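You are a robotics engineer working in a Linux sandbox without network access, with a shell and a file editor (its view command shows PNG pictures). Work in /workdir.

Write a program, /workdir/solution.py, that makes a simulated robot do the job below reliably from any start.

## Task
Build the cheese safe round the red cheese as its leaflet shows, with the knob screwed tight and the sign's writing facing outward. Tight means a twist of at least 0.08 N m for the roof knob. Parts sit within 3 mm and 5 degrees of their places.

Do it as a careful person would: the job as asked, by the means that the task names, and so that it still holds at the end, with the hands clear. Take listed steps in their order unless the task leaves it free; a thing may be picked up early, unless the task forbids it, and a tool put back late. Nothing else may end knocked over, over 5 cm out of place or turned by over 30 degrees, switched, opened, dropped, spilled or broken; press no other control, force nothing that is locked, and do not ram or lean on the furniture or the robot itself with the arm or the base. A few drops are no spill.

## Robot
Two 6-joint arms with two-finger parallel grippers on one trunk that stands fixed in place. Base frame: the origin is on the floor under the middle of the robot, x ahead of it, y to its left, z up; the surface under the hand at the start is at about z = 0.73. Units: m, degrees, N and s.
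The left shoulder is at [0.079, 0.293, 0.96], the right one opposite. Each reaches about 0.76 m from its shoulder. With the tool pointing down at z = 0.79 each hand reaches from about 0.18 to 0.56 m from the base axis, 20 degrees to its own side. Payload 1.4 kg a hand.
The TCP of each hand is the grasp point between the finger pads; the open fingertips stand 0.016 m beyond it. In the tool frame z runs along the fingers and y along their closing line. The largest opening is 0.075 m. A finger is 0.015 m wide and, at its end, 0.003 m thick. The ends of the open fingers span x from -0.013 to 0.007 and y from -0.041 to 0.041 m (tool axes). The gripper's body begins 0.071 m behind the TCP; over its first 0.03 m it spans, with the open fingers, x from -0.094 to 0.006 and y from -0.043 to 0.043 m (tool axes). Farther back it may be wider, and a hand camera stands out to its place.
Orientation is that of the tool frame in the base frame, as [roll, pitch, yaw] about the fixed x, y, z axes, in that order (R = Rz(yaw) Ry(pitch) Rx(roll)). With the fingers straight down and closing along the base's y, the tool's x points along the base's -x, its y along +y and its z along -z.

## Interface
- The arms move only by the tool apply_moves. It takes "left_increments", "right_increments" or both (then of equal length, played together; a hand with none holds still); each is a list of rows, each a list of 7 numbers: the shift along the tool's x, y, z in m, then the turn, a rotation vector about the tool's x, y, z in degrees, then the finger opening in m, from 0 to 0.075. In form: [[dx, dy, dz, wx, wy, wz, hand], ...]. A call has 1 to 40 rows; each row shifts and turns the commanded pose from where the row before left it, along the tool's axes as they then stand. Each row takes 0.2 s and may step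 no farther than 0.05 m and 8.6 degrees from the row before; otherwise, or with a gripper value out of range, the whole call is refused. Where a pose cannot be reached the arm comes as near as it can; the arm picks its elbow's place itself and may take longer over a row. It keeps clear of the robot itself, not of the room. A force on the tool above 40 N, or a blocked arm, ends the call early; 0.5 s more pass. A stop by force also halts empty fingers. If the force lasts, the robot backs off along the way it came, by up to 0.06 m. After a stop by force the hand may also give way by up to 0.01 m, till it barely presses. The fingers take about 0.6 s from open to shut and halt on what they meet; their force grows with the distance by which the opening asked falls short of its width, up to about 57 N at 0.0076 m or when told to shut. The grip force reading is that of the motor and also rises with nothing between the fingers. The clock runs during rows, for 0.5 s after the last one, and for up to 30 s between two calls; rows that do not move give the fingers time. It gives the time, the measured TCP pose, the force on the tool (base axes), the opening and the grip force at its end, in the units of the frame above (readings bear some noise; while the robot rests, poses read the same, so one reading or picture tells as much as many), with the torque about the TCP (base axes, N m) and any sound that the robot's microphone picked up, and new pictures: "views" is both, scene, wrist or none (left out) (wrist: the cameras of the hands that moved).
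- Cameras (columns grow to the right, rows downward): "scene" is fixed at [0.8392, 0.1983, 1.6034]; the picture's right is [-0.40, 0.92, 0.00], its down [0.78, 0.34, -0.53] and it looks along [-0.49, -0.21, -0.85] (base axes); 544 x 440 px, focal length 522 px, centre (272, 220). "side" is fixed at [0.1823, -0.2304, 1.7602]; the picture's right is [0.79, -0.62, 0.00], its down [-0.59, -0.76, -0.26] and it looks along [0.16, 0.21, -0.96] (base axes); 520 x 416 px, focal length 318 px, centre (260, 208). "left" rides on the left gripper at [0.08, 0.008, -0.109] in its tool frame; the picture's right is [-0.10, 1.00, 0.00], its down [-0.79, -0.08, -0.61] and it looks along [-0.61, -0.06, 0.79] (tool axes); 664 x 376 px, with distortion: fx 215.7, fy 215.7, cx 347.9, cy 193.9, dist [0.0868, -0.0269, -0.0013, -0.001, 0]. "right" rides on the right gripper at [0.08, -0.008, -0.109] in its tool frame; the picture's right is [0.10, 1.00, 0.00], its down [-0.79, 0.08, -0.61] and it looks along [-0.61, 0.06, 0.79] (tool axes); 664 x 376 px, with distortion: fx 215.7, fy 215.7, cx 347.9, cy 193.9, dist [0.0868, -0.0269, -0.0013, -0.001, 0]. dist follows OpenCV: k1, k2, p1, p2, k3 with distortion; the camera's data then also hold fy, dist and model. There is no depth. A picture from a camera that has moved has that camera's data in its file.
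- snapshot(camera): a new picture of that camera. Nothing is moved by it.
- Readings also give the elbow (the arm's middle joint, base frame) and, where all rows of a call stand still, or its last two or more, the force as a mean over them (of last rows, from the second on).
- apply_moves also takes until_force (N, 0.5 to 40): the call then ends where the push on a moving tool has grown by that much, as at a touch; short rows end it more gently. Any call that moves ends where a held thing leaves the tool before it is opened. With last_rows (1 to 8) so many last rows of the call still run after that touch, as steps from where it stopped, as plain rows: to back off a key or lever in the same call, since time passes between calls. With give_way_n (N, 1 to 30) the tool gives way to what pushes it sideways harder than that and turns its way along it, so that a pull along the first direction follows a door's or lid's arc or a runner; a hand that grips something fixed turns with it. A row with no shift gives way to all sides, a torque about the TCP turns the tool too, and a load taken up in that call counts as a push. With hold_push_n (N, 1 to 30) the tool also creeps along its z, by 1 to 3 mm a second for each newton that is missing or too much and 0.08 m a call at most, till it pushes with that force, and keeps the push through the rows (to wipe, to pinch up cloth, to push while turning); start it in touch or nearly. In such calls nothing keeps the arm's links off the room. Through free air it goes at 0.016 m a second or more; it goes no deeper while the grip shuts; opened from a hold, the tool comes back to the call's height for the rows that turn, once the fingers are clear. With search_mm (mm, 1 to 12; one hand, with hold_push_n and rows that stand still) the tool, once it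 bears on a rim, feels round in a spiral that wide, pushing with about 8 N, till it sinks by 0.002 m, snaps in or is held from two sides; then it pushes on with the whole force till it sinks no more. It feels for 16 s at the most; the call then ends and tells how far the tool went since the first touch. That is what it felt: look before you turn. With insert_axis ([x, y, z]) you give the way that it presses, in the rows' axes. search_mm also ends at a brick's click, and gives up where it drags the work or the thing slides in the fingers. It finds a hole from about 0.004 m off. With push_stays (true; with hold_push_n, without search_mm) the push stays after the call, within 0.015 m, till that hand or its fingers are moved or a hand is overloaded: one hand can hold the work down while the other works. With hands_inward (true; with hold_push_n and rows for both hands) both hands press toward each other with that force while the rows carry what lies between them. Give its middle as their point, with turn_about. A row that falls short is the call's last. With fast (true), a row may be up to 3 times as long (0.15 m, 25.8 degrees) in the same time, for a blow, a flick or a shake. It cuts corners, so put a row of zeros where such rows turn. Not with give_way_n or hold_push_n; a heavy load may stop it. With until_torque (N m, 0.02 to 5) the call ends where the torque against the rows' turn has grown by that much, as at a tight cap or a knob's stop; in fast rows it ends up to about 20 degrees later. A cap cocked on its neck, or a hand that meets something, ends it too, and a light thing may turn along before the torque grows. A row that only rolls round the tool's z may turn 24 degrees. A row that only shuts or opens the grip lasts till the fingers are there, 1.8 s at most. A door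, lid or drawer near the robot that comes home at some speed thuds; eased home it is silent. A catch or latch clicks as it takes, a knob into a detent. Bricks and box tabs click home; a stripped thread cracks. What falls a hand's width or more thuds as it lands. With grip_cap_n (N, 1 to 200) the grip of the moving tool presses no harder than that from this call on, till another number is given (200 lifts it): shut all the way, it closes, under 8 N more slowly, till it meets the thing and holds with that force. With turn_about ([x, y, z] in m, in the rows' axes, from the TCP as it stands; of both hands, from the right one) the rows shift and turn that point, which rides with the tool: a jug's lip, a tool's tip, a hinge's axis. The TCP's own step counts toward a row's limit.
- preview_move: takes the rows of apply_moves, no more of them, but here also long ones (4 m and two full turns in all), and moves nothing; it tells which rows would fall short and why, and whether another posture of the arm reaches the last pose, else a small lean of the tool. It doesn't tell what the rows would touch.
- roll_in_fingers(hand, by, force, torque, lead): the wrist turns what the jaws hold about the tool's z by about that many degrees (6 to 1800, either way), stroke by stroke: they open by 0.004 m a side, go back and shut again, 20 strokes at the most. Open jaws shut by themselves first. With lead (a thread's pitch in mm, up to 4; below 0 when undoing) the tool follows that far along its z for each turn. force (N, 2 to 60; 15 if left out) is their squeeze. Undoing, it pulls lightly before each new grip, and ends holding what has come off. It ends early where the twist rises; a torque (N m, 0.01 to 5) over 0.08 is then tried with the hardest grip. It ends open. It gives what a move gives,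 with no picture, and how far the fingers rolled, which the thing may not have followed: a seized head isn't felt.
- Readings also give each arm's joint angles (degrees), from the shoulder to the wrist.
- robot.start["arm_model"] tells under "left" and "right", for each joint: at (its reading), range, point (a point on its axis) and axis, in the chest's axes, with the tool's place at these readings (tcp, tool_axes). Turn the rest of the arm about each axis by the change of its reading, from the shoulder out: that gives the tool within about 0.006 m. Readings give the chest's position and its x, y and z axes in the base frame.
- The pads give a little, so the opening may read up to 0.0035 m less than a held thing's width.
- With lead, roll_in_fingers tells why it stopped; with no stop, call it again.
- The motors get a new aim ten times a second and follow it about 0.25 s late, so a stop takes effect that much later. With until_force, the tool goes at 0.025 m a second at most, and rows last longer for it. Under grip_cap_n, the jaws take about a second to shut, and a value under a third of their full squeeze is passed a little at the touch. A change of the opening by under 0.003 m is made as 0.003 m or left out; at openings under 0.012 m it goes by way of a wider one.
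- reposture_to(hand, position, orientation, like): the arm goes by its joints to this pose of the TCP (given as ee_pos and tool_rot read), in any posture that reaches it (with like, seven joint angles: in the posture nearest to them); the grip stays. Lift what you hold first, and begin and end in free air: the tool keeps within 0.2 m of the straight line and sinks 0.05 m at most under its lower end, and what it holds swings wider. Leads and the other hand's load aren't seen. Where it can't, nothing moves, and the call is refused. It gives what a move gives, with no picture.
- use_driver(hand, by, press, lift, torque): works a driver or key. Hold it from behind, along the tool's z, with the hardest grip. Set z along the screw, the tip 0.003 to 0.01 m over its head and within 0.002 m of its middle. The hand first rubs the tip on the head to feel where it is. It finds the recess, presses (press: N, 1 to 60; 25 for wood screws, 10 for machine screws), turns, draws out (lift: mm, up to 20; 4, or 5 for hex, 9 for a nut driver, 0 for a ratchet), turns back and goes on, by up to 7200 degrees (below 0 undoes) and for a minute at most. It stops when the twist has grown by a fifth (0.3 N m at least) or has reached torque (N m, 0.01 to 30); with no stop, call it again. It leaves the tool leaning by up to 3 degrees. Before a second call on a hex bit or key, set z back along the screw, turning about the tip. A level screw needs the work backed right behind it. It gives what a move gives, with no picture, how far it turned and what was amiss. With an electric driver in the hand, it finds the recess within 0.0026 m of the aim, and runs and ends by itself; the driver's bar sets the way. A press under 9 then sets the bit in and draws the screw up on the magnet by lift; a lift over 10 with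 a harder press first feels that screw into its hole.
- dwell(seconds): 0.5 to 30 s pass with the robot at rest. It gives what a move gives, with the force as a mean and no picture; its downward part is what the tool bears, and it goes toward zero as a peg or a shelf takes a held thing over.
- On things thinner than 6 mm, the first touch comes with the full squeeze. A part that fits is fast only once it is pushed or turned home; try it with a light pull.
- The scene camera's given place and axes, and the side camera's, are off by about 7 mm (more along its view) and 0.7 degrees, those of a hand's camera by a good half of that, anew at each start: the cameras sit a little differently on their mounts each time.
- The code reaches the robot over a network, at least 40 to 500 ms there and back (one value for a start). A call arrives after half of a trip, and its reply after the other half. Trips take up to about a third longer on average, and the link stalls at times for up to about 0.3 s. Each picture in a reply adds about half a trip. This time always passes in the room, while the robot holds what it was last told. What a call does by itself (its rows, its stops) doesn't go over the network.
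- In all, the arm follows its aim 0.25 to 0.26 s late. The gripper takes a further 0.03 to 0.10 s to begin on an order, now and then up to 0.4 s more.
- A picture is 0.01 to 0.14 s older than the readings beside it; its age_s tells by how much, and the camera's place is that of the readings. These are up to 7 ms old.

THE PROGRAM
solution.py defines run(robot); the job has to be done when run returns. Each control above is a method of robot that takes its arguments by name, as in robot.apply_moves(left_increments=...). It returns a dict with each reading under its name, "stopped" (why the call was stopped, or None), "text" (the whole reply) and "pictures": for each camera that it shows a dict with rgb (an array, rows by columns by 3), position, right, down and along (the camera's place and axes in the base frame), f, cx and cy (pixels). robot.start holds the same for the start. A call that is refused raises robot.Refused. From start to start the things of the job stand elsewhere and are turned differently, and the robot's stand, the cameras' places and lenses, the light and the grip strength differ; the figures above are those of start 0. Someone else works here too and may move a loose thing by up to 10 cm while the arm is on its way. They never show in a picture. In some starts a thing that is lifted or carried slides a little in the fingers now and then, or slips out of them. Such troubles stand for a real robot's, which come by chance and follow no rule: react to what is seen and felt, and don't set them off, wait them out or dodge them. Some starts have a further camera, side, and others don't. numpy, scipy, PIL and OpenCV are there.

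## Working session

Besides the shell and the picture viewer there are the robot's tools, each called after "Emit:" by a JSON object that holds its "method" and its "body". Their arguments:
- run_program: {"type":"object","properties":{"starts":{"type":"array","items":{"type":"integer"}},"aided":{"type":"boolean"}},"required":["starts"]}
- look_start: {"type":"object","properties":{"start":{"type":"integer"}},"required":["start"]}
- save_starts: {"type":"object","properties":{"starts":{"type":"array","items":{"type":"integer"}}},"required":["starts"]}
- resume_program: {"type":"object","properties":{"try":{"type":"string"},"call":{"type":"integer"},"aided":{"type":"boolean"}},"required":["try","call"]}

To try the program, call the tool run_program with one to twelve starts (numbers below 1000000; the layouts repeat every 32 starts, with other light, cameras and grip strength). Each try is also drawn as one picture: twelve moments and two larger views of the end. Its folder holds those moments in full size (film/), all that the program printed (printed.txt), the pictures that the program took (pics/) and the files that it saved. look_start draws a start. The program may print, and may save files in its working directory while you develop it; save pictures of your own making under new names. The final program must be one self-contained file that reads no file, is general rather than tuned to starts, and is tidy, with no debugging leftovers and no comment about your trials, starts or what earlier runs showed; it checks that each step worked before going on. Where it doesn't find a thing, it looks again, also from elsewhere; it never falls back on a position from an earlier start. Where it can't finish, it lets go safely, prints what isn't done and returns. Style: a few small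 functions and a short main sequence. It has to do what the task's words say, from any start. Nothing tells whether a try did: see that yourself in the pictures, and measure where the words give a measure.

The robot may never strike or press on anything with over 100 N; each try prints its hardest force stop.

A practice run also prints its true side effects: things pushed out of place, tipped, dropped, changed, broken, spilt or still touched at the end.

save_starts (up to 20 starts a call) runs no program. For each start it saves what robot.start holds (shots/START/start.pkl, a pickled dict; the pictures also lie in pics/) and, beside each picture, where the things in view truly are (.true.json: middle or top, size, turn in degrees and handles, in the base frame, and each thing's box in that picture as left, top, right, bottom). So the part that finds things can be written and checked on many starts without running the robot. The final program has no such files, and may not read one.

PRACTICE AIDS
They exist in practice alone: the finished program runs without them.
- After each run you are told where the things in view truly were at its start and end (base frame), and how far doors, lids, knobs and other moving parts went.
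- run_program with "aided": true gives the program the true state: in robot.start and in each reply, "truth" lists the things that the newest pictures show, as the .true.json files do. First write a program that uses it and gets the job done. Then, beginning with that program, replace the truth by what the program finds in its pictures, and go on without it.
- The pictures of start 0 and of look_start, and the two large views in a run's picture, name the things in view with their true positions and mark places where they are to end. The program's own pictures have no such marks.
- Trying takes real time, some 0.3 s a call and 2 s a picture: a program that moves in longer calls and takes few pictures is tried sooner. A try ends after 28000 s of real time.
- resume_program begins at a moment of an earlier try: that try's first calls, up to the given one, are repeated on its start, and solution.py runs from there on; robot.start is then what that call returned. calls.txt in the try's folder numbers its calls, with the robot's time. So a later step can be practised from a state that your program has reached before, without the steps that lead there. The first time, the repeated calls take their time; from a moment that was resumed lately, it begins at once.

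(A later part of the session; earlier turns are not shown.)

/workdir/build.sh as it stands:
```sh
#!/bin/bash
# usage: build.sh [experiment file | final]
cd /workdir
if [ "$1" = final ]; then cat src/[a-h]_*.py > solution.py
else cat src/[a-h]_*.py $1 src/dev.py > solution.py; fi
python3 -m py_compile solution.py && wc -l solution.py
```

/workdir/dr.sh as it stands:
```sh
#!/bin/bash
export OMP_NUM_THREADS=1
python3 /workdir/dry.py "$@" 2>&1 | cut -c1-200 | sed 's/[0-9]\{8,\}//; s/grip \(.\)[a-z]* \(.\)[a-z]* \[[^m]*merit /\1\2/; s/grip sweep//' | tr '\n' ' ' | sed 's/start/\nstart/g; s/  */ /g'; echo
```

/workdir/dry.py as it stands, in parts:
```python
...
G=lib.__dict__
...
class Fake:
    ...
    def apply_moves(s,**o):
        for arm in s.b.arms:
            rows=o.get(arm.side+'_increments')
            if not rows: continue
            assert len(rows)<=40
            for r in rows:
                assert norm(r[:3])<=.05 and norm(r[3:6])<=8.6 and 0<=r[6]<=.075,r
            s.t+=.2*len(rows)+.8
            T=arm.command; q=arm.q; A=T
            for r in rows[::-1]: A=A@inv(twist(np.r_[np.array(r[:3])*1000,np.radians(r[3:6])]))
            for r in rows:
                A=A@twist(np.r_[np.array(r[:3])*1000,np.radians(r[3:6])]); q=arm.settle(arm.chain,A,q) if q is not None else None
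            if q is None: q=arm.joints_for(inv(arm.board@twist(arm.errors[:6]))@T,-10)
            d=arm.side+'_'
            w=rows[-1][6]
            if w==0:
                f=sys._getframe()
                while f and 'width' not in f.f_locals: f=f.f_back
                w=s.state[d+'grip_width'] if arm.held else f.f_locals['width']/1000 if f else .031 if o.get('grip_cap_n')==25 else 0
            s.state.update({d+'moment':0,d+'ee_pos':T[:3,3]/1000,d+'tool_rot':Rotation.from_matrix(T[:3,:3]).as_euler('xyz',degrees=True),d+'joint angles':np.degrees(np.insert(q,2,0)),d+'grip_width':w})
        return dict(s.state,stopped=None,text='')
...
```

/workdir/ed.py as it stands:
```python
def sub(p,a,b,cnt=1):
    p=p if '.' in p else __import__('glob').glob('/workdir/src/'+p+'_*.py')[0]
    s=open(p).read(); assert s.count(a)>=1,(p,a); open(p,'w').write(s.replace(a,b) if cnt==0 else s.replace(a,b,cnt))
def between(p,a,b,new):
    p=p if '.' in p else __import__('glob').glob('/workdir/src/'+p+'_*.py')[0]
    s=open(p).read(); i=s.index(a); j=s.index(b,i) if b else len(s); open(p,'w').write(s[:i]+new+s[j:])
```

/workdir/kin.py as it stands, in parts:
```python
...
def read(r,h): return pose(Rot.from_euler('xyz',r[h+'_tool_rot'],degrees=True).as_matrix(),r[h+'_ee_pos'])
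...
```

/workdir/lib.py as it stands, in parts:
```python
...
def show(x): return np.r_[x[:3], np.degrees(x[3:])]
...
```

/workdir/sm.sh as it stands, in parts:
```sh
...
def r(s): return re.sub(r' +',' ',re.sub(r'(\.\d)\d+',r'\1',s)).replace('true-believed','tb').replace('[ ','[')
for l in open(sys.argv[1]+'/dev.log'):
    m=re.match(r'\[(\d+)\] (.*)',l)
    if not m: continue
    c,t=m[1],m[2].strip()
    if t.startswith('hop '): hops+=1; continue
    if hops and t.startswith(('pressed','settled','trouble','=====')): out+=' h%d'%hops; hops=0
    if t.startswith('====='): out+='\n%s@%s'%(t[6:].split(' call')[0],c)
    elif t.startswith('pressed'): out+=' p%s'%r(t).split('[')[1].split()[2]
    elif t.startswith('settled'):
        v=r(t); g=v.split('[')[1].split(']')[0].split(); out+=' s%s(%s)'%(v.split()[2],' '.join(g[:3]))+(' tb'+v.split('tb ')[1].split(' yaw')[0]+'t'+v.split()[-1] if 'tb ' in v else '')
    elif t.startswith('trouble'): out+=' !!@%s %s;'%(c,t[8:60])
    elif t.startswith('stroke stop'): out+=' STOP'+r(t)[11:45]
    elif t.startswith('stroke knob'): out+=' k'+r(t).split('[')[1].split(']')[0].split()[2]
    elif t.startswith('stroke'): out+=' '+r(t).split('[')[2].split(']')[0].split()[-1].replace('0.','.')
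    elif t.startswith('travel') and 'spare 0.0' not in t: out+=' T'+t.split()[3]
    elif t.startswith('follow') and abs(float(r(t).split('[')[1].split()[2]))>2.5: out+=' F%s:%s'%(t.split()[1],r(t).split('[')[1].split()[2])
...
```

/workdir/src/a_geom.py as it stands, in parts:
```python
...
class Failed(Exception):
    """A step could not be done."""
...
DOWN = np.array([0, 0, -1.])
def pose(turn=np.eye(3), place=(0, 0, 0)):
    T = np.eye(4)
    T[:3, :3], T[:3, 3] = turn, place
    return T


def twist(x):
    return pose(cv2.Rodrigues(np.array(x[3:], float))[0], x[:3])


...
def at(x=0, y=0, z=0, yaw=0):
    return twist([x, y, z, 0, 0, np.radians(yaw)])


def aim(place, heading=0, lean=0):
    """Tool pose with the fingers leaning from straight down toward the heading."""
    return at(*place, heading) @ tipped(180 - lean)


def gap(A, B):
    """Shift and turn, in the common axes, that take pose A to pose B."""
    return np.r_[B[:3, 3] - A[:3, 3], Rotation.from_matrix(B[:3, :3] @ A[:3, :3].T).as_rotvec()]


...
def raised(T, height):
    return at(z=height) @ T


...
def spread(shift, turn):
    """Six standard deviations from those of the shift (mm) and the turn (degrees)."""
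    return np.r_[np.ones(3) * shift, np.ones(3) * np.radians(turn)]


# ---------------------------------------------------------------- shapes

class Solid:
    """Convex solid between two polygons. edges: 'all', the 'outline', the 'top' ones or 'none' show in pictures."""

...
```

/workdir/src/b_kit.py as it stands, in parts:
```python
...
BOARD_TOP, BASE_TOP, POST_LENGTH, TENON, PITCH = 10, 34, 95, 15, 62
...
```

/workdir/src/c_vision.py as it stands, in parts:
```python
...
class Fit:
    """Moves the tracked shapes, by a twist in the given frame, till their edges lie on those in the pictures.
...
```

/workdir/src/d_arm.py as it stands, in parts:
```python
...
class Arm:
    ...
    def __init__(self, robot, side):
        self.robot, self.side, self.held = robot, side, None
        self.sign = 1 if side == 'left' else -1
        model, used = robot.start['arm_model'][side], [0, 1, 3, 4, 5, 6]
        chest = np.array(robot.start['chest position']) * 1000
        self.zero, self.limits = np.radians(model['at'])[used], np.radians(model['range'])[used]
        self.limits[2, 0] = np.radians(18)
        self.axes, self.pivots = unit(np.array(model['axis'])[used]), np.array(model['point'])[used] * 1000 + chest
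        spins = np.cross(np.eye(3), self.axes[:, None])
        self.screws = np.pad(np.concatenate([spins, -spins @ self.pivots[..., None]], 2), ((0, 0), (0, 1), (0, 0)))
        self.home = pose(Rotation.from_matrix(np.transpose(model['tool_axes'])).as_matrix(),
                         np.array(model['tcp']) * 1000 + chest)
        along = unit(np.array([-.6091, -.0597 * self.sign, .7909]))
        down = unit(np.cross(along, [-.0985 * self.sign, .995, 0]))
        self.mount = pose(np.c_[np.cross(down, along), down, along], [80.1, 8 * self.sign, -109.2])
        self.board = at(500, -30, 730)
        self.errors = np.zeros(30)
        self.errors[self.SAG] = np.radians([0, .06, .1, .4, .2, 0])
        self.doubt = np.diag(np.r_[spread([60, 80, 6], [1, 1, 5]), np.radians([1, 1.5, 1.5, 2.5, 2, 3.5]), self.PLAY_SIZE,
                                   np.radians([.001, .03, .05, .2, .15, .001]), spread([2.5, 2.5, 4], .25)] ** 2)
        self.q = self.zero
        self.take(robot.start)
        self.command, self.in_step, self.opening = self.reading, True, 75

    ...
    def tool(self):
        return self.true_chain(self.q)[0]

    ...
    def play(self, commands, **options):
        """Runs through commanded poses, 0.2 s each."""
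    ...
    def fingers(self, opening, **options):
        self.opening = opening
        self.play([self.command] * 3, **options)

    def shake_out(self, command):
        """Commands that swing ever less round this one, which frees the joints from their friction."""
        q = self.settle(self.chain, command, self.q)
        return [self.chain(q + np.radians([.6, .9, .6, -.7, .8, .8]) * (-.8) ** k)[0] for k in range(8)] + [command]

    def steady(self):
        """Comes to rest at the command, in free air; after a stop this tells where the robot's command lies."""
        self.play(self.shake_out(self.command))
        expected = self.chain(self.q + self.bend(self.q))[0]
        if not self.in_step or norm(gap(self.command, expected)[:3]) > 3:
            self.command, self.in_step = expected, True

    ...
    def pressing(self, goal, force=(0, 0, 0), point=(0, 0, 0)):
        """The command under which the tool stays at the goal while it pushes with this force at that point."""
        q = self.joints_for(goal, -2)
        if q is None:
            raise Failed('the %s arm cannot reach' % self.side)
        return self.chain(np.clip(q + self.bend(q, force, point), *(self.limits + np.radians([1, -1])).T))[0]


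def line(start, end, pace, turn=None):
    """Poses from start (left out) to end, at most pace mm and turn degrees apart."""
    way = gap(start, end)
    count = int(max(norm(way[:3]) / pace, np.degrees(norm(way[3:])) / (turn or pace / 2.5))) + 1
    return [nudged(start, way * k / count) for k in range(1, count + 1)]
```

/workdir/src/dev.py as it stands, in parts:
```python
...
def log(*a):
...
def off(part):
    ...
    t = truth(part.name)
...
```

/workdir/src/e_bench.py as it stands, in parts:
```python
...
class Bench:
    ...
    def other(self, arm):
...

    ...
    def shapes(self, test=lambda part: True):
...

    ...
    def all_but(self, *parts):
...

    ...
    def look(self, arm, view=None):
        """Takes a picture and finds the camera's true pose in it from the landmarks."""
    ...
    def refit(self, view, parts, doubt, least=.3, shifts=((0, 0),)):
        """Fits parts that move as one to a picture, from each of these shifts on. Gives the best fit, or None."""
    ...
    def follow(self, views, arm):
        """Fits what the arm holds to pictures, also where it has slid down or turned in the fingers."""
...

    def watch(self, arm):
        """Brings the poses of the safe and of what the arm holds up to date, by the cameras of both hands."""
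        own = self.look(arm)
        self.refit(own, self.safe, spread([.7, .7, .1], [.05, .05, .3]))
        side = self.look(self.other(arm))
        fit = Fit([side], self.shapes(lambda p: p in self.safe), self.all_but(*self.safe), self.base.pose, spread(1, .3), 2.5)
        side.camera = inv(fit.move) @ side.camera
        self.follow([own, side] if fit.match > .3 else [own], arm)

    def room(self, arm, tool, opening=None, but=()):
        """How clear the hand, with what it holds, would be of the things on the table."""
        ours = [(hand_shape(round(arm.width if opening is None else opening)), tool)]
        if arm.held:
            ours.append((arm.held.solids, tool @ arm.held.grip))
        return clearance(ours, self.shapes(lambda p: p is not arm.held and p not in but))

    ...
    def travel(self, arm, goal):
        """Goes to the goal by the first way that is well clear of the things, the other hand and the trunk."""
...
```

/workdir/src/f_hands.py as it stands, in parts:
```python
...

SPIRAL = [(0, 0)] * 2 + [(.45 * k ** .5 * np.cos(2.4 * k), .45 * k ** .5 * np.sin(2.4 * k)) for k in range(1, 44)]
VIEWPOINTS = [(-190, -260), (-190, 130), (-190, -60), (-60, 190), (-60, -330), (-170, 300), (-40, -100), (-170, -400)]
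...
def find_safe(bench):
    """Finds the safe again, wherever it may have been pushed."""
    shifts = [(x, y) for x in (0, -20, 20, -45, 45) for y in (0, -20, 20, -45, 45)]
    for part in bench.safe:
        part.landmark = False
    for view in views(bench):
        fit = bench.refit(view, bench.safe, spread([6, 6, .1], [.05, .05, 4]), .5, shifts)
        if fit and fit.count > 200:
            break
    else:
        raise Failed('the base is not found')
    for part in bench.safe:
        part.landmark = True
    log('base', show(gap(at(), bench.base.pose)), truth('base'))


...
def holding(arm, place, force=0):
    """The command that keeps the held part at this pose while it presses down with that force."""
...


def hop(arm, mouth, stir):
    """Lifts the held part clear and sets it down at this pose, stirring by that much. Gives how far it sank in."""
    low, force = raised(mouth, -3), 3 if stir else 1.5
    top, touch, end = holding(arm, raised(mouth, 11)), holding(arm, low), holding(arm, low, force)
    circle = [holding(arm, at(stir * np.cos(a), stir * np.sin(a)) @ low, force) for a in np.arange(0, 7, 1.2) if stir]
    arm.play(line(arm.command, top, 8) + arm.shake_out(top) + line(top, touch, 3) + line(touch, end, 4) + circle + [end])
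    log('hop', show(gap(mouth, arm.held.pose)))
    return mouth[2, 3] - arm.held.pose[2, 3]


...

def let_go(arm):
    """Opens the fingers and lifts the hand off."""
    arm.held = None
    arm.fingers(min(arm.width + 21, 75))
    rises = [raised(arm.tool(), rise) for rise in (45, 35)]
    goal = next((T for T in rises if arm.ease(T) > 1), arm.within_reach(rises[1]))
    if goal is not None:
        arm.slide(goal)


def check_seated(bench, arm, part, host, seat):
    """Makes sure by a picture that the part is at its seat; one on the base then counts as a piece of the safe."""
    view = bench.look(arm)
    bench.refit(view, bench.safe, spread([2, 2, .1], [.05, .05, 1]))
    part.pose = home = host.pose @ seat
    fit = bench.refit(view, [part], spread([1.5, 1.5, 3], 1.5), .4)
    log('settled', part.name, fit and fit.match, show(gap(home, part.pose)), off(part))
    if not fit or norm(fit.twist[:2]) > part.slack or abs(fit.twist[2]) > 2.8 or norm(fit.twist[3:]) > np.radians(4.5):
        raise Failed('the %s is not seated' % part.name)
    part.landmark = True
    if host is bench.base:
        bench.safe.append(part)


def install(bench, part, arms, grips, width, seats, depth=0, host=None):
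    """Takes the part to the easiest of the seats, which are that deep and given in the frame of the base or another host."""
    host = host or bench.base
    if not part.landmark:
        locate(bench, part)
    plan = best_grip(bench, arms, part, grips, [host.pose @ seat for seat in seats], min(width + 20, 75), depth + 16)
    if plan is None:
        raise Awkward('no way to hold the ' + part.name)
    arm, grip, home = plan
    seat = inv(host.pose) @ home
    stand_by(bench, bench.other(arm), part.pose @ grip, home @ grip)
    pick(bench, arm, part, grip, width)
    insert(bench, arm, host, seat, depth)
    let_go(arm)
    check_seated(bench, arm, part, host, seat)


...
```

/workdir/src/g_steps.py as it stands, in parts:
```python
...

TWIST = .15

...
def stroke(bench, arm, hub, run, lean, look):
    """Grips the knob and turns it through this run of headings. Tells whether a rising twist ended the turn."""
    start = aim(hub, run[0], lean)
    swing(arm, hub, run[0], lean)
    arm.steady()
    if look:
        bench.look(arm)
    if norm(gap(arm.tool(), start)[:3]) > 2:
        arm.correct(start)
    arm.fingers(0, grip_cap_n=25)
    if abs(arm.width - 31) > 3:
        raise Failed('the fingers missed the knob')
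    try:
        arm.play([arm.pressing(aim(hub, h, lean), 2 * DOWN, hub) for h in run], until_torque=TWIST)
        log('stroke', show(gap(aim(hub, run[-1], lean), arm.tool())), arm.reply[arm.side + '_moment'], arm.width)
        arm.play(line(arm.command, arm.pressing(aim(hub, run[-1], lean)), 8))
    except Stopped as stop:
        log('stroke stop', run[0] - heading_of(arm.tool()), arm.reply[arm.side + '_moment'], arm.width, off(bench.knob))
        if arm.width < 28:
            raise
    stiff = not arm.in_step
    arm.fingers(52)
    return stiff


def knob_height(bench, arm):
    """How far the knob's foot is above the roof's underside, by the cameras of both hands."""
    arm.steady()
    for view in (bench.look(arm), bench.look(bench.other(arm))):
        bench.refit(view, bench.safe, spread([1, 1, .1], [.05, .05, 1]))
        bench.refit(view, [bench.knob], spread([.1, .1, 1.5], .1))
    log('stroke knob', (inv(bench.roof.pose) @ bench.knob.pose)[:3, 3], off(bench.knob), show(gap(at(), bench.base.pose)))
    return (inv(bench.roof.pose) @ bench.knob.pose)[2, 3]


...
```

View /workdir/runs/024_start16/film.png

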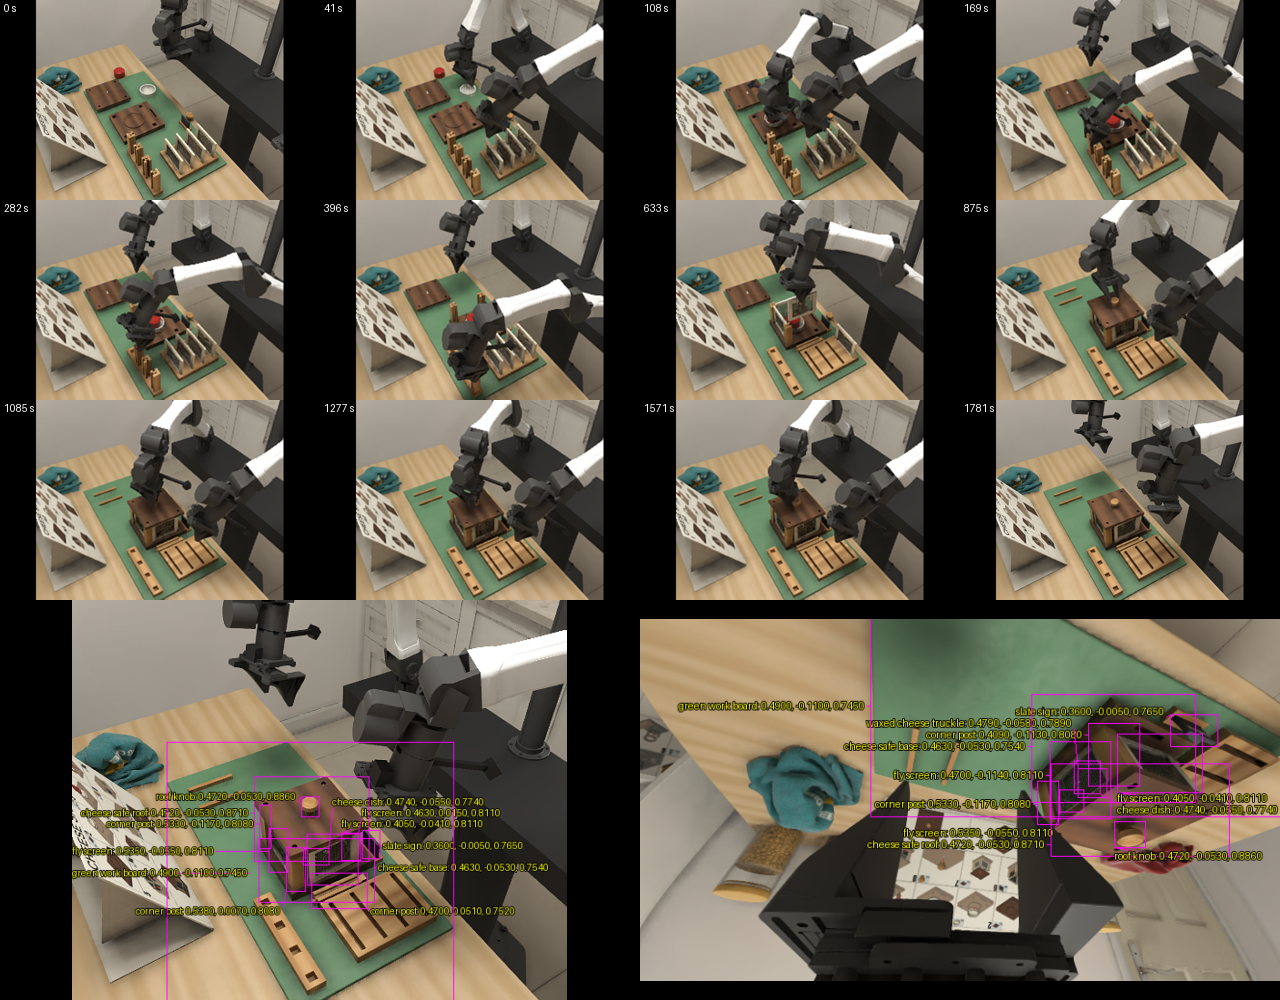

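```bash
cd /workdir && cp -r src src_v5 && cat ed.py && python3 - <<'E'
from ed import *
sub('a', '''

# ---------------------------------------------------------------- shapes
''', '''

def flat(shift, turn):
    """As spread, for a thing that can only slide and turn on the table."""
    return spread([shift, shift, .01], [.01, .01, turn])


# ---------------------------------------------------------------- shapes
''')
sub('d', "np.radians(18)", "np.radians(23)")
between('e', "    def watch(self, arm):", "    def room(self", '''    def watch(self, arm):
        """Brings the poses of the safe and of what the arm holds up to date. Tells whether a camera saw the safe."""
        own = self.look(arm)
        seen = self.refit(own, self.safe, flat(.7, .3))
        side = self.look(self.other(arm))
        fit = Fit([side], self.shapes(lambda p: p in self.safe), self.all_but(*self.safe), self.base.pose, spread(1, .3), 2.5)
        side.camera = inv(fit.move) @ side.camera
        self.follow([own, side] if fit.match > .3 else [own], arm)
        return max(fit.match, seen.match if seen else 0) > .38

''')
sub('f', "SPIRAL = [(0, 0)] * 2 + [(.45 * k ** .5 * np.cos(2.4 * k), .45 * k ** .5 * np.sin(2.4 * k)) for k in range(1, 44)]",
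 "SPIRAL = np.array([(np.cos(2.4 * k) * k ** .5, np.sin(2.4 * k) * k ** .5) for k in range(15)]) * 1.1\nDEEP = 10")
sub('f', "spread([6, 6, .1], [.05, .05, 4])", "flat(6, 4)")
between('f', "def hop(arm", "def let_go", '''def sink(arm, mouth, above, depth):
    """Lowers the held part from above this pose, step by step, till it stops. Gives how far under the pose that is."""
    top = holding(arm, raised(mouth, above))
    way, level, step, height = line(arm.command, top, 8) + arm.shake_out(top), above, 10, np.inf
    while step > 0:
        arm.play(way + [holding(arm, T) for T in line(raised(mouth, level), raised(mouth, level - step), 2.6 + step / 5)])
        before, height = height, arm.held.pose[2, 3] - mouth[2, 3]
        if before - height < .4 * step:
            break
        way, level = [], level - step
        step = min(5 + max(-height - 4, 0) / 2, level + depth + 16)
    log('sink', show(gap(mouth, arm.held.pose)), 'level %.0f' % (level - step), off(arm.held))
    return -height


def press(arm, place, stir=0):
    """Presses the held part toward this pose, stirring it by that much. Gives how far above the pose it stays."""
    low = raised(place, -3)
    end = holding(arm, low, 3)
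    circle = [holding(arm, at(stir * np.cos(a), stir * np.sin(a)) @ low, 3) for a in np.arange(0, 7, 1.2) if stir]
    arm.play(line(arm.command, end, 4) + circle + [end])
    log('press', show(gap(place, arm.held.pose)))
    return arm.held.pose[2, 3] - place[2, 3]


def feel_rim(arm, mouth):
    """Sets the held part down beside its hole, which tells how far it reaches down from the fingers."""
    sunk = sink(arm, mouth @ at(x=-6), 25, 10)
    arm.held.pose = raised(arm.held.pose, sunk)
    arm.held.grip = inv(arm.tool()) @ arm.held.pose
    log('rim %.1f' % sunk)


def try_seat(arm, home, depth):
    """Lowers the held part toward its home, with a stir unless loose posts guide it. Gives how far above it stays."""
    short = depth - sink(arm, raised(home, depth), 14, depth)
    if 0 < depth < POST_LENGTH:
        short += press(arm, raised(home, short), 3)
        if 0 < short < depth - 4:
            short = press(arm, home)
    log('tried %.1f' % short, off(arm.held))
    return short


def insert(bench, arm, host, seat, depth):
    """Tries here and there till the held part is down in its seat, which is given in the host's frame and that deep."""
    part = arm.held
    bench.travel(arm, raised(host.pose @ seat, depth + 25) @ inv(part.grip))
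    for offsets in np.split(SPIRAL, 3) * 2:
        arm.play(line(arm.command, holding(arm, raised(host.pose @ seat, depth + 22)), 8))
        arm.steady()
        if not bench.watch(arm) and host is bench.base:
            raise Failed('the base is not where it was')
        if depth >= DEEP:
            feel_rim(arm, raised(host.pose @ seat, depth))
        for x, y in offsets:
            short = try_seat(arm, host.pose @ at(x, y) @ seat, depth)
            if not depth or short < min(3, depth - 3):
                arm.play(line(arm.command, holding(arm, part.pose, 1), 10))
                return
            if short < depth - 6:
                break
    raise Failed('the %s does not go in' % part.name)


''')
between('f', "def check_seated", "def install", '''def check_seated(bench, arm, part, host, seat, depth):
    """Makes sure by a picture that the part is at its seat; one on the base then counts as a piece of the safe."""
    for view in map(bench.look, (arm, bench.other(arm))):
        bench.refit(view, bench.safe, flat(1, .5))
        part.pose = home = host.pose @ seat
        fit = bench.refit(view, [part], spread(.6, .4) if depth >= DEEP else spread([1.5, 1.5, 3], 1.5), .4)
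        log('settled', part.name, fit and fit.match, show(gap(home, part.pose)), off(part))
        if fit:
            break
    if not fit or norm(fit.twist[:2]) > part.slack or abs(fit.twist[2]) > (2.8 if depth else 6) or norm(fit.twist[3:]) > np.radians(4.5):
        raise Failed('the %s is not seated' % part.name)
    part.landmark = True
    if host is bench.base:
        bench.safe.append(part)


''')
sub('f', "depth + 16)\n    if plan", "depth + 25)\n    if plan")
sub('f', "check_seated(bench, arm, part, host, seat)\n", "check_seated(bench, arm, part, host, seat, depth)\n")
sub('g', "TWIST = .15", "STIFF = .25")
between('g', "    try:\n        arm.play([arm.pressing(aim(hub, h, lean), 2 * DOWN, hub) for h in run]", "def knob_height", '''    for headings in np.array_split(run, len(run) // 6 or 1):
        arm.play([arm.pressing(aim(hub, h, lean), 2 * DOWN, hub) for h in headings])
        stiff = arm.reply[arm.side + '_moment'][2] > STIFF
        log('twist', arm.reply[arm.side + '_moment'][2], arm.width)
        if stiff:
            break
    arm.play(line(arm.command, arm.pressing(aim(hub, headings[-1], lean)), 8))
    arm.fingers(52)
    return stiff


''')
sub('g', "spread([1, 1, .1], [.05, .05, 1])", "flat(1, 1)")
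E
cat dry_patch.py; python3 - <<'E'
import re
s=open('/workdir/sm.sh').read()
s=s.replace("""    if t.startswith('hop '): hops+=1; continue
    if hops and t.startswith(('pressed','settled','trouble','=====')): out+=' h%d'%hops; hops=0
""","""    if t.startswith('hop '): hops+=1; continue
    if hops and t.startswith(('pressed','settled','trouble','=====')): out+=' h%d'%hops; hops=0
    if t.startswith('rim '): out+=' R'+t[4:]; continue
    if t.startswith('tried '): out+=' '+'%.0f'%float(t.split()[1]); continue
    if t.startswith('twist '): out+=' %.0f'%(100*float(t.split()[1])); continue
""")
open('/workdir/sm.sh','w').write(s)
E
echo "
OPT = dict()" > o.py; ./build.sh o.py; head -20 lib.py
```

```text
def sub(p,a,b,cnt=1):
    p=p if '.' in p else __import__('glob').glob('/workdir/src/'+p+'_*.py')[0]
    s=open(p).read(); assert s.count(a)>=1,(p,a); open(p,'w').write(s.replace(a,b) if cnt==0 else s.replace(a,b,cnt))
def between(p,a,b,new):
    p=p if '.' in p else __import__('glob').glob('/workdir/src/'+p+'_*.py')[0]
    s=open(p).read(); i=s.index(a); j=s.index(b,i) if b else len(s); open(p,'w').write(s[:i]+new+s[j:])
_pr=Arm.pressing
Arm.pressing=lambda s,goal,force=(0,0,0),point=(0,0,0): _pr(s,goal,np.array(force)*[0,0,.2],point)
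def search(bench,view,part,hints):
    if hints and getattr(part,'was',None) is not None: part.pose=hints[0]; return True
    c,t=bench.robot.truth[{'knob':'roof knob','dish':'cheese dish','cheese':'waxed cheese truckle'}[part.name]]
    turn=at()
    if t['tilt']: turn=at(yaw=180 if part.name=='knob' else -90 if c[0]>-200 else -135)@tipped(t['tilt'])
    part.pose=getattr(part,'was',None)
    if part.pose is None: part.pose = at(*c)@turn@at(*-part.middle)
    return True
Bench.search=search
_lg=G['let_go']
def lg(arm):
    p=arm.held
    if p: p.pose=raised(p.pose,4.5 if p.name in('knob','cheese') else 0); p.was=p.pose
    _lg(arm)
G['let_go']=lg
G['off']=lambda p:''; G['OPT']=dict(strokes=1)
Bench.watch=lambda b,a:(look(b,a),look(b,a))
_bg=G['best_grip']
def bg(bench,arms,part,grips,seats,opening,rise):
    r=_bg(bench,arms,part,grips,seats,opening,rise)
    if r is None and V[0]:
        for arm in arms:
          for g in grips:
            T=part.pose@g; o=[(round(arm.ease(T)),round(arm.ease(raised(T,r_))),round(bench.room(arm,T,opening,[part]))) for T,r_ in [(T,40),(seats[0]@g,rise)]]
            if min(o[0][:2])>0 or o[0][2]>2 and o[0][0]>0: print('DBG',arm.side,round(heading_of(T)),round(180-tilt(T)),o)
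    return r
G['best_grip']=bg
import os
if os.environ.get('FAST'):
    _in=G['install']
    def inst(bench,part,arms,grips,width,seats,depth=0,host=None):
        if part.name in os.environ['FAST'].split(','): part.pose=bench.base.pose@seats[0]; part.landmark=True; bench.safe.append(part)
        else: _in(bench,part,arms,grips,width,seats,depth,host)
    G['install']=inst
if os.environ.get('WHY'):
    _tr=Bench.travel
    def tr(b,arm,goal):
        end=arm.joints_for(goal,0); ends=[b.rooms(arm,q) for q in (arm.settle(arm.chain,arm.command,arm.q),end+arm.bend(end))]
        ways=list(b.ways(arm,arm.aimed(),goal)); sp=[]
        for w in ways:
            sp.append(b.spare(arm,arm.route(w,32),ends,-14))
            if sp[-1]>=0: break
        if max(sp)<-4:
            print('WHY',arm.side,arm.aimed()[:3,3].round(),round(heading_of(arm.aimed())),round(180-tilt(arm.aimed())),goal[:3,3].round(),round(heading_of(goal)),round(180-tilt(goal)),[e[1].round() for e in ends],np.round(sp))
            for w in (ways[int(np.argmax(sp))] if max(sp)>-14 else ways[5],):
                q=arm.q; o=[]
                for c in arm.route(w,32):
                    q=arm.settle(arm.chain,c,q); o.append('%s%s'%(arm.true_chain(q)[0][:3,3].round(),b.rooms(arm,q)[1].round()))
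                print('WHY',*o)
        _tr(b,arm,goal)
    Bench.travel=tr
1469 solution.py
import glob,pickle
exec(''.join(open(f).read() for f in sorted(glob.glob('/workdir/src/[a-h]_*.py'))))
np.set_printoptions(precision=2, suppress=True, linewidth=200)
def show(x): return np.r_[x[:3], np.degrees(x[3:])]
class FakeRobot:
    def __init__(s,st): s.start=st
def load(run,n):
    """bench, arm, view as they were when picture n of a run was taken"""
    import re
    run=sorted(glob.glob("/workdir/runs/"+run+"*"),key=len)[0]
    k=int(re.search(r'start(\d+)',run).group(1))
    st=pickle.load(open('/workdir/shots/%d/start.pkl'%(k%32),'rb')); s=pickle.load(open(run+'/s%03d.pkl'%n,'rb'))
    b=Bench(FakeRobot(st)); arm=b.left if s['side']=='left' else b.right
    for p,(name,T,l,g) in zip(b.parts,s['parts']): p.pose,p.landmark,p.grip=T,l,g
    arm.errors,arm.doubt,arm.q=s['errors'],s['doubt'],s['q']
    for a,(w,T) in zip(b.arms,s['hands']):
        a.width=w
        if a is not arm: a.shape=lambda w=w,T=T:(hand_shape(round(w,1)),T)
    pic=dict(s.get('lens') or st['pictures'][arm.side]); pic['rgb']=cv2.imread(run+'/p%03d.png'%n)[...,::-1]
    return b,arm,View(pic,s['camera'])
```

```bash
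cd /workdir && python3 - <<'E'
from ed import *
sub('dry_patch.py', "Bench.watch=lambda b,a:(look(b,a),look(b,a))", '''Bench.watch=lambda b,a:(look(b,a),look(b,a))
_sk=G['sink']
def sk(arm,mouth,above,depth):
    _sk(arm,mouth,above,depth if above<20 else 0); d=depth if above<20 else 0
    arm.play([holding(arm,raised(mouth,-d))]); return d
G['sink']=sk''')
sub('dry_patch.py', "4.5 if p.name in('knob','cheese') else 0", "4.5 if p.name in('knob',) else 0")
sub('dry.py', "d+'moment':0", "d+'moment':[0,0,0]")
E
(./dr.sh 0 2 13 16 > d1.txt &  ./dr.sh 24 26 5 21 > d2.txt; wait); cat d1.txt d2.txt
```

```text
start 0 [485. -22. 730.] dr27 cr26 drag [-28.76 34.61 0. ] bl36 pl32 pl33 pl33 pl36 sl32 sl33 sl35 sl35 rr35 kr35 left 20 42 -112 grip sign sl25 sl29 sim 760 s, 110 pictures, cpu 61 s 
start 2 [535. -22. 730.] dr24 cr23 drag [-57.53 69.21 0. ] bl36 pl32 pl33 pl33 pl34 sl31 sl34 sl35 travel left spare -4.8 22 sl34 rr34 kl27 left 25 49 -112 sl30 sim 704 s, 103 pictures, cpu 58 s 
start 13 [485. -72. 730.] dr27 cr28 drag [-28.76 34.61 0. ] bl36 pl31 pl33 pl33 pl35 sl31 sl32 sl34 travel left spare -3.4 22 sl34 rr35 kl21 right 15 119 -49 grip sign sl25 sl29 sim 773 s, 110 pictures, cpu 65 s 
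start 16 [ 535. -122. 730.] dr27 cr28 drag [-57.53 69.21 0. ] bl31 pl31 pl31 pl33 pl34 sl25 sl31 sl34 sl34 rr35 kr26 right 15 105 -49 sl30 sim 713 s, 103 pictures, cpu 65 s 

start 24 [ 435. -122. 730.] dr27 cr29 drag [-0. 0. 0.] pl31 pl33 pl33 pl36 sl30 sr35 sl33 sl33 rr36 kr34 right 15 126 -77 grip sign sl25 sl29 sim 740 s, 108 pictures, cpu 57 s 
start 26 [535. -22. 730.] dr24 cr23 kl19 drag [-57.53 69.21 0. ] bl36 pl32 pl33 pl33 pl34 sl31 sl33 sl35 sl35 rr34 kr34 left 25 49 -112 sl30 sim 756 s, 111 pictures, cpu 66 s 
start 5 [535. 28. 730.] dr22 cr23 kr37 drag [-51.14 61.52 0. ] bl36 pl32 pl33 pl33 pl34 sl22 sl34 sl35 sl34 rr33 kr33 left 15 56 -112 sl30 sim 741 s, 111 pictures, cpu 75 s 
start 21 [485. 28. 730.] dr27 cr24 kr37 drag [-22.37 26.92 0. ] bl36 pl33 pl33 pl33 pl36 sl29 sl34 sl35 sl35 rr34 kr34 left 15 56 -119 grip sign sl25 sl29 sim 789 s, 118 pictures, cpu 72 s 
```

Emit:
{"method": "run_program", "body": {"starts": [16,24,5,21], "aided": true}}

```text
start 16: the program ran to its end; ended at 1528 s after 725 calls; force stops 1, the hardest at 40 N; side effects: none; picture: runs/026_start16/film.png
truly, at the start (base frame, m): corner post middle [0.605, 0.185, 0.802], turned -90.0 degrees; corner post middle [0.605, 0.127, 0.802], turned 0.0 degrees; corner post middle [0.605, 0.069, 0.802], turned -90.0 degrees; corner post middle [0.605, 0.011, 0.802], turned -180.0 degrees; fly screen middle [0.365, 0.13, 0.79], turned -90.0 degrees; fly screen middle [0.411, 0.13, 0.79], turned -90.0 degrees; fly screen middle [0.457, 0.13, 0.79], turned -90.0 degrees; fly screen middle [0.503, 0.13, 0.79], turned -90.0 degrees; cheese dish middle [0.39, -0.275, 0.75], turned -90.0 degrees; waxed cheese truckle middle [0.45, -0.47, 0.751], turned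 -62.0 degrees; cheese safe roof middle [0.565, -0.34, 0.763], turned -90.0 degrees; slate sign middle [0.36, -0.005, 0.765], turned -90.0 degrees; roof knob middle [0.314, -0.038, 0.745], turned -130.0 degrees; green work board middle [0.49, -0.11, 0.745], turned -90.0 degrees; cheese safe base middle [0.525, -0.122, 0.754], turned -90.0 degrees
truly, at the end (base frame, m): corner post middle [0.41, 0.015, 0.808], turned -91.0 degrees; corner post middle [0.408, -0.11, 0.808], turned -1.0 degrees; corner post middle [0.534, 0.012, 0.808], turned 179.0 degrees; corner post middle [0.532, -0.112, 0.808], turned 89.0 degrees; fly screen middle [0.409, -0.047, 0.811], turned -92.0 degrees; fly screen middle [0.473, 0.013, 0.811], turned -2.0 degrees; fly screen middle [0.469, -0.111, 0.811], turned -2.0 degrees; fly screen middle [0.533, -0.051, 0.811], turned -92.0 degrees; cheese dish middle [0.472, -0.05, 0.774], turned -96.0 degrees; waxed cheese truckle middle [0.472, -0.049, 0.789], turned -4.0 degrees; cheese safe roof middle [0.471, -0.049, 0.871], turned -92.0 degrees; slate sign middle [0.382, -0.047, 0.771], turned -90.0 degrees; roof knob middle [0.471, -0.049, 0.886], turned 16.0 degrees; cheese safe base middle [0.46, -0.049, 0.754], turned -91.0 degrees; green work board middle [0.49, -0.11, 0.745], turned -90.0 degrees
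Trouble: stopped in row 13 (left hand): the force on the tool passed its limit at 40 N (the readings are from after the stop); the commanded pose is now the measured one.

start 24: the program ran to its end; ended at 1380 s after 631 calls; force stops 0; side effects: none; picture: runs/026_start24/film.png
truly, at the start (base frame, m): corner post middle [0.505, 0.185, 0.802], turned -90.0 degrees; corner post middle [0.505, 0.127, 0.802], turned 0.0 degrees; corner post middle [0.505, 0.069, 0.802], turned -90.0 degrees; corner post middle [0.505, 0.011, 0.802], turned -180.0 degrees; fly screen middle [0.265, 0.13, 0.79], turned -90.0 degrees; fly screen middle [0.311, 0.13, 0.79], turned -90.0 degrees; fly screen middle [0.357, 0.13, 0.79], turned -90.0 degrees; fly screen middle [0.403, 0.13, 0.79], turned -90.0 degrees; cheese dish middle [0.29, -0.275, 0.75], turned -90.0 degrees; waxed cheese truckle middle [0.317, -0.48, 0.751], turned -168.0 degrees; cheese safe roof middle [0.465, -0.34, 0.763], turned -90.0 degrees; slate sign middle [0.26, -0.005, 0.765], turned -90.0 degrees; roof knob middle [0.228, -0.117, 0.755], turned 102.0 degrees; cheese safe base middle [0.425, -0.122, 0.754], turned -90.0 degrees; green work board middle [0.39, -0.11, 0.745], turned -90.0 degrees; red napkin middle [0.615, 0.398, 0.747], its own corners [[0.594, 0.502, 0.731], [0.522, 0.385, 0.735], [0.606, 0.254, 0.756], [0.717, 0.454, 0.731]], 35% lying open
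truly, at the end (base frame, m): corner post middle [0.374, -0.06, 0.808], turned -90.0 degrees; corner post middle [0.373, -0.184, 0.808], turned 0.0 degrees; corner post middle [0.498, -0.06, 0.808], turned -180.0 degrees; corner post middle [0.497, -0.184, 0.808], turned 90.0 degrees; fly screen middle [0.373, -0.121, 0.811], turned -91.0 degrees; fly screen middle [0.436, -0.06, 0.811], turned -1.0 degrees; fly screen middle [0.434, -0.184, 0.811], turned 179.0 degrees; fly screen middle [0.497, -0.123, 0.811], turned -91.0 degrees; cheese dish middle [0.436, -0.122, 0.774], turned -82.0 degrees; waxed cheese truckle middle [0.436, -0.122, 0.789], turned -168.0 degrees; cheese safe roof middle [0.435, -0.122, 0.871], turned -91.0 degrees; slate sign middle [0.346, -0.122, 0.771], turned -91.0 degrees; roof knob middle [0.435, -0.122, 0.886], turned 163.0 degrees; cheese safe base middle [0.425, -0.122, 0.754], turned -90.0 degrees; green work board middle [0.39, -0.11, 0.745], turned -90.0 degrees

start 5: the program ran to its end; ended at 1207 s after 625 calls; force stops 0; side effects: none; picture: runs/026_start5/film.png
truly, at the start (base frame, m): corner post middle [0.605, 0.335, 0.802], turned -90.0 degrees; corner post middle [0.605, 0.277, 0.802], turned 0.0 degrees; corner post middle [0.605, 0.219, 0.802], turned -90.0 degrees; corner post middle [0.605, 0.161, 0.802], turned 180.0 degrees; fly screen middle [0.365, 0.28, 0.79], turned -90.0 degrees; fly screen middle [0.411, 0.28, 0.79], turned -90.0 degrees; fly screen middle [0.457, 0.28, 0.79], turned -90.0 degrees; fly screen middle [0.503, 0.28, 0.79], turned -90.0 degrees; cheese dish middle [0.401, -0.114, 0.75], turned 77.0 degrees; waxed cheese truckle middle [0.365, -0.32, 0.751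], turned -85.0 degrees; cheese safe roof middle [0.565, -0.19, 0.763], turned -90.0 degrees; slate sign middle [0.36, 0.145, 0.765], turned -90.0 degrees; roof knob middle [0.358, -0.018, 0.755], turned -23.0 degrees; green work board middle [0.49, 0.04, 0.745], turned -90.0 degrees; cheese safe base middle [0.524, 0.028, 0.754], turned -90.0 degrees
truly, at the end (base frame, m): corner post middle [0.416, 0.157, 0.808], turned -91.0 degrees; corner post middle [0.413, 0.033, 0.808], turned -1.0 degrees; corner post middle [0.54, 0.154, 0.808], turned 179.0 degrees; corner post middle [0.537, 0.03, 0.808], turned 89.0 degrees; fly screen middle [0.415, 0.096, 0.811], turned -92.0 degrees; fly screen middle [0.479, 0.155, 0.811], turned -2.0 degrees; fly screen middle [0.475, 0.031, 0.811], turned -2.0 degrees; fly screen middle [0.539, 0.091, 0.811], turned -92.0 degrees; cheese dish middle [0.478, 0.093, 0.774], turned 75.0 degrees; waxed cheese truckle middle [0.479, 0.093, 0.789], turned -88.0 degrees; cheese safe roof middle [0.477, 0.094, 0.871], turned -92.0 degrees; slate sign middle [0.387, 0.096, 0.771], turned -91.0 degrees; roof knob middle [0.477, 0.094, 0.886], turned -24.0 degrees; cheese safe base middle [0.466, 0.094, 0.754], turned -91.0 degrees; green work board middle [0.49, 0.04, 0.745], turned -90.0 degrees; cheese safe leaflet middle [0.773, -0.014, 0.863], turned -90.0 degrees
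Trouble: the cheese is not seated.

start 21: the program ran to its end; ended at 1289 s after 670 calls; force stops 0; side effects: none; picture: runs/026_start21/film.png
truly, at the start (base frame, m): corner post middle [0.555, 0.335, 0.802], turned -90.0 degrees; corner post middle [0.555, 0.277, 0.802], turned 0.0 degrees; corner post middle [0.555, 0.219, 0.802], turned -90.0 degrees; corner post middle [0.555, 0.161, 0.802], turned -180.0 degrees; fly screen middle [0.315, 0.28, 0.79], turned -90.0 degrees; fly screen middle [0.361, 0.28, 0.79], turned -90.0 degrees; fly screen middle [0.407, 0.28, 0.79], turned -90.0 degrees; fly screen middle [0.453, 0.28, 0.79], turned -90.0 degrees; cheese dish middle [0.34, -0.125, 0.75], turned -90.0 degrees; waxed cheese truckle middle [0.351, -0.331, 0.751], turned -100.0 degrees; cheese safe roof middle [0.515, -0.19, 0.763], turned -90.0 degrees; slate sign middle [0.31, 0.145, 0.765], turned -90.0 degrees; roof knob middle [0.318, -0.024, 0.755], turned -90.0 degrees; cheese safe base middle [0.475, 0.028, 0.754], turned -90.0 degrees; green work board middle [0.44, 0.04, 0.745], turned -90.0 degrees
truly, at the end (base frame, m): corner post middle [0.396, 0.122, 0.808], turned -90.0 degrees; corner post middle [0.394, -0.002, 0.808], turned 0.0 degrees; corner post middle [0.52, 0.12, 0.808], turned 179.0 degrees; corner post middle [0.518, -0.004, 0.808], turned 89.0 degrees; fly screen middle [0.395, 0.061, 0.811], turned -91.0 degrees; fly screen middle [0.459, 0.121, 0.811], turned -1.0 degrees; fly screen middle [0.456, -0.003, 0.811], turned -1.0 degrees; fly screen middle [0.519, 0.058, 0.811], turned -91.0 degrees; cheese dish middle [0.458, 0.06, 0.774], turned -94.0 degrees; waxed cheese truckle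 middle [0.459, 0.059, 0.789], turned -96.0 degrees; cheese safe roof middle [0.457, 0.059, 0.871], turned -92.0 degrees; slate sign middle [0.368, 0.061, 0.771], turned -91.0 degrees; roof knob middle [0.457, 0.059, 0.886], turned -95.0 degrees; green work board middle [0.44, 0.04, 0.745], turned -90.0 degrees; cheese safe base middle [0.447, 0.059, 0.754], turned -91.0 degrees
```

```bash
cd /workdir; for s in 16 24 5 21; do echo "--- $s"; ./sm.sh 026_start$s; done
```

```text
--- 16
looking round@0
dish@7 -1 s0.8(1.2 -0.5 -0.6) tb[-0. -0.4 0.6]t0
cheese@34 -2 s0.7(0.8 -0.2 -1.8) tb[-0.7 1.3 1.8]t0
making room@59
drawing the base near@59
post 1@72 !!@89 stopped in row 13 (left hand): the force on the tool; R1.2 -1 R-0.0 14 15 14 15 15 R-0.8 13 14 14 14 -2 s0.8(0.4 -0.1 0.4) tb[0. -0. 0.3]t0
post 2@203 R-0.4 -2 s0.6(-0.4 -0.0 -0.2) tb[0.7 0.5 1. ]t0
post 3@233 R1.4 -0 s0.7(0.0 0.5 -0.2) tb[-0. -0.3 1. ]t0
post 4@263 F62:-4.5 R5.8 15 14 15 15 -0 s0.7(0.7 1.0 0.0) tb[-0. -0.4 0.7]t0
screen 1@317 R-0.9 -4 sNone(0. 0. 0.) tb[0.7 -0.8 -0. ]t0 s0.6(0.0 -0.0 0.2) tb[0.1 -0.8 -0.2]t0
screen 2@349 F78:-3.3 R-0.3 -3 s0.8(0.0 -0.1 0.0) tb[1.2 -0.7 -0. ]t0
screen 3@381 R0.2 95 -2 s0.9(0.0 0.3 -0.0) tb[1.7 -0.5 0. ]t0
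screen 4@418 R-0.6 -3 s0.9(0.4 -0.0 -0.0) tb[0.9 0.4 0. ]t0
roof@449 -0 s0.8(0.3 0.2 0.4) tb[-0.1 0. 0. ]t0
knob@476 -0 s0.8(0.2 0.4 -0.0) tb[0.1 -0.6 0.1]t0
screwing@501 k17.5 8 5 5 8 9 9 6 8 10 8 11 5 9 7 6 8 k15.8 8 9 10 9 3 10 10 9 11 9 6 7 9 7 8 10 k14.2 8 4 8 12 10 7 11 12 10 10 7 8 9 8 6 9 k12.6 11 10 8 3 10 35 k12.0 35 k12.0
sign@667 R1.8 12 12 12 12 -5 s0.4(-0.1 -0.0 -0.0) tb[-0.1 1. -4. ]t0
clear@723
end real 1315 s cpu 150@725
--- 24
looking round@0
dish@11 -1 s0.9(0.4 0.4 0.5) tb[0.5 -0.3 -0.6]t0
cheese@38 -1 s0.9(-0.4 0.2 -2.5) tb[0.4 -0.1 2.6]t0
making room@62
drawing the base near@62
post 1@62 R-7.9 -8 s0.8(0.0 0.3 -0.3) tb[0.3 0.2 1.1]t0
post 2@92 R-2.5 14 -0 s0.7(-0.4 -0.3 -0.2) tb[1. 0.7 1. ]t0
post 3@127 R-0.5 -0 s0.8(0.0 -0.4 -0.2) tb[0.3 0.9 1. ]t0
post 4@160 R4.1 15 15 15 16 0 s0.6(-0.3 -0.1 -0.1) tb[0.1 0.2 0.9]t0
screen 1@209 R-0.4 -1 sNone(0. 0. 0.) tb[1.1 0.4 0. ]t0 s0.7(0.1 -0.0 0.2) tb[0.4 0.1 -0.3]t0
screen 2@243 R0.4 5 F67:-7.5 R0.3 -1 s0.9(-0.0 -0.1 0.1) tb[1.9 0.2 -0.1]t0
screen 3@299 R-0.4 -2 s0.9(0. 0.0 0.1) tb[-0.5 -0. -0.2]t0
screen 4@333 R-0.5 94 94 -1 s0.9(0.2 -0.0 -0.0) tb[0.3 -0.9 0. ]t0
roof@370 -0 s0.7(0.1 0.6 0.2) tb[0.4 -0.2 -0.7]t0
knob@396 -0 s0.8(0.3 0.1 1.4) tb[-0.5 1.3 -1.4]t0
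screwing@424 k18.7 5 5 14 6 4 6 6 11 10 7 7 7 10 7 8 8 10 10 8 5 k15.6 9 9 6 6 9 0 7 7 8 6 8 7 6 7 6 7 7 13 7 3 k13.1 5 6 5 10 3 7 7 7 7 9 13 42 k12.3 27 k12.0
sign@564 R-0.3 -0 s0.5(-0.0 -0.1 0.1) tb[2.1 -0.8 -0.1]t0 R0.1 -5 s0.6(-0.1 -0.5 0.2) tb[0.4 0.9 -4.3]t0
clear@629
end real 1196 s cpu 139@631
--- 5
looking round@0
dish@7 -3 s0.8(0.5 0.1 -0.3) tb[0.4 0.1 0.3]t0
cheese@35 -2 s0.7(2.1 0.0 0.0) tb[0.9 1. -0. ]t0 !!@62 the cheese is not seated; -1 s0.8(1.5 0.2 0.1) tb[0.8 1.9 -0.1]t0
making room@96 -0 s0.7(0.9 1.1 0.7) tb[-0.1 0.8 -0.8]t0
drawing the base near@118
post 1@131 R-0.6 14 14 -1 s0.7(-0.0 -0.1 0.2) tb[0.3 0.6 0.5]t0
post 2@167 F54:-4.6 R5.7 -0 s0.7(-0.3 -0.1 0.1) tb[0.5 0.4 0.6]t0
post 3@201 R0.0 -0 s0.5(0.4 0.1 0.1) tb[-0.4 0.9 0.6]t0
post 4@234 F68:-3.4 R3.8 -0 s0.4(0.5 0.3 0.3) tb[-0. -0.1 0.4]t0
screen 1@267 R-0.5 -2 s0.9(0.2 -0.0 -0.3) tb[-0.2 -0.6 0.4]t0
screen 2@299 R-0.9 -2 s0.9(-0.0 -0.3 0.0) tb[1.2 0. -0.1]t0
screen 3@332 R-7.5 -2 s0.9(0.0 0.0 0.0) tb[0.7 0.2 -0. ]t0
screen 4@364 R-0.5 -1 s1.0(0.4 -0.0 -0.0) tb[0.9 0.4 0.1]t0
roof@397 -0 s0.7(1.2 1.4 -0.6) tb[0. -1.5 0.1]t0
knob@422 -1 s0.6(0.9 1.3 -0.2) tb[0.2 -1.4 0.2]t0
screwing@448 k18.7 6 8 6 8 6 6 3 8 8 6 3 7 5 6 4 6 6 7 4 9 k16.0 5 7 7 5 7 9 8 9 7 2 7 6 7 7 7 7 8 5 7 5 k13.7 10 10 3 7 8 0 9 10 10 6 8 51 k12.4 41 k12.2
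sign@592 R1.6 -4 s0.4(0.0 0.2 -0.0) tb[-1.5 0.2 -3.9]t0
clear@623
end real 1082 s cpu 159@625
--- 21
looking round@0
dish@7 -0 s0.9(0.7 1.2 -0.3) tb[0.2 -0.1 0.4]t0
cheese@34 -1 s0.7(1.1 -0.1 -0.) tb[0.6 1.1 0. ]t0
making room@57
drawing the base near@57
post 1@70 R-0.7 14 14 14 13 -1 s0.7(-0.3 -0.1 0.2) tb[-0.1 0.9 0.5]t0
post 2@122 R-0.3 14 14 14 14 -1 s0.6(0.1 -0.5 0.1) tb[0.3 0.3 0.6]t0
post 3@171 R0.9 0 s0.6(0.3 -0.5 -0.0) tb[-0.2 0.1 0.8]t0
post 4@205 T-10.8 R0.1 15 -0 s0.5(0.7 0.5 0.1) tb[-0.1 0.4 0.6]t0
screen 1@241 R-0.7 95 94 -1 s0.9(0.2 0.0 0.1) tb[0.7 -0.2 -0.1]t0
screen 2@278 R0.4 -2 s0.9(-0.0 -0.5 0.0) tb[0.4 0.1 -0.1]t0
screen 3@311 R0.8 95 95 95 95 95 R0.5 95 95 94 -1 s0.8(0.0 0.5 0.0) tb[1.8 -0.1 -0. ]t0
screen 4@377 R-0.6 -1 s0.8(1.1 -0.0 0.0) tb[0.1 -0.9 -0. ]t0
roof@411 0 s0.7(0.6 0.2 0.2) tb[0.2 0.3 -0.8]t0
knob@437 -0 s0.8(0.4 0.4 0.5) tb[-0.5 0.2 -0.5]t0
screwing@462 k18.0 6 7 8 12 7 12 7 7 10 10 9 4 11 5 10 3 k15.8 7 9 11 6 10 9 7 6 9 7 10 3 8 7 8 2 k13.6 13 10 6 7 6 7 10 7 7 8 6 19 46 k11.9 45 k12.0
sign@606 R0.9 -0 s0.6(0.0 0.0 0.) tb[2. -0. -0.]t0 R-0.5 -4 sNone(0. 0. 0.) tb[-0.3 2.1 -4. ]t0 s0.4(-0.0 -0.0 -0.1) tb[0.2 1.5 -3.9]t0
clear@668
end real 1161 s cpu 151@670
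```

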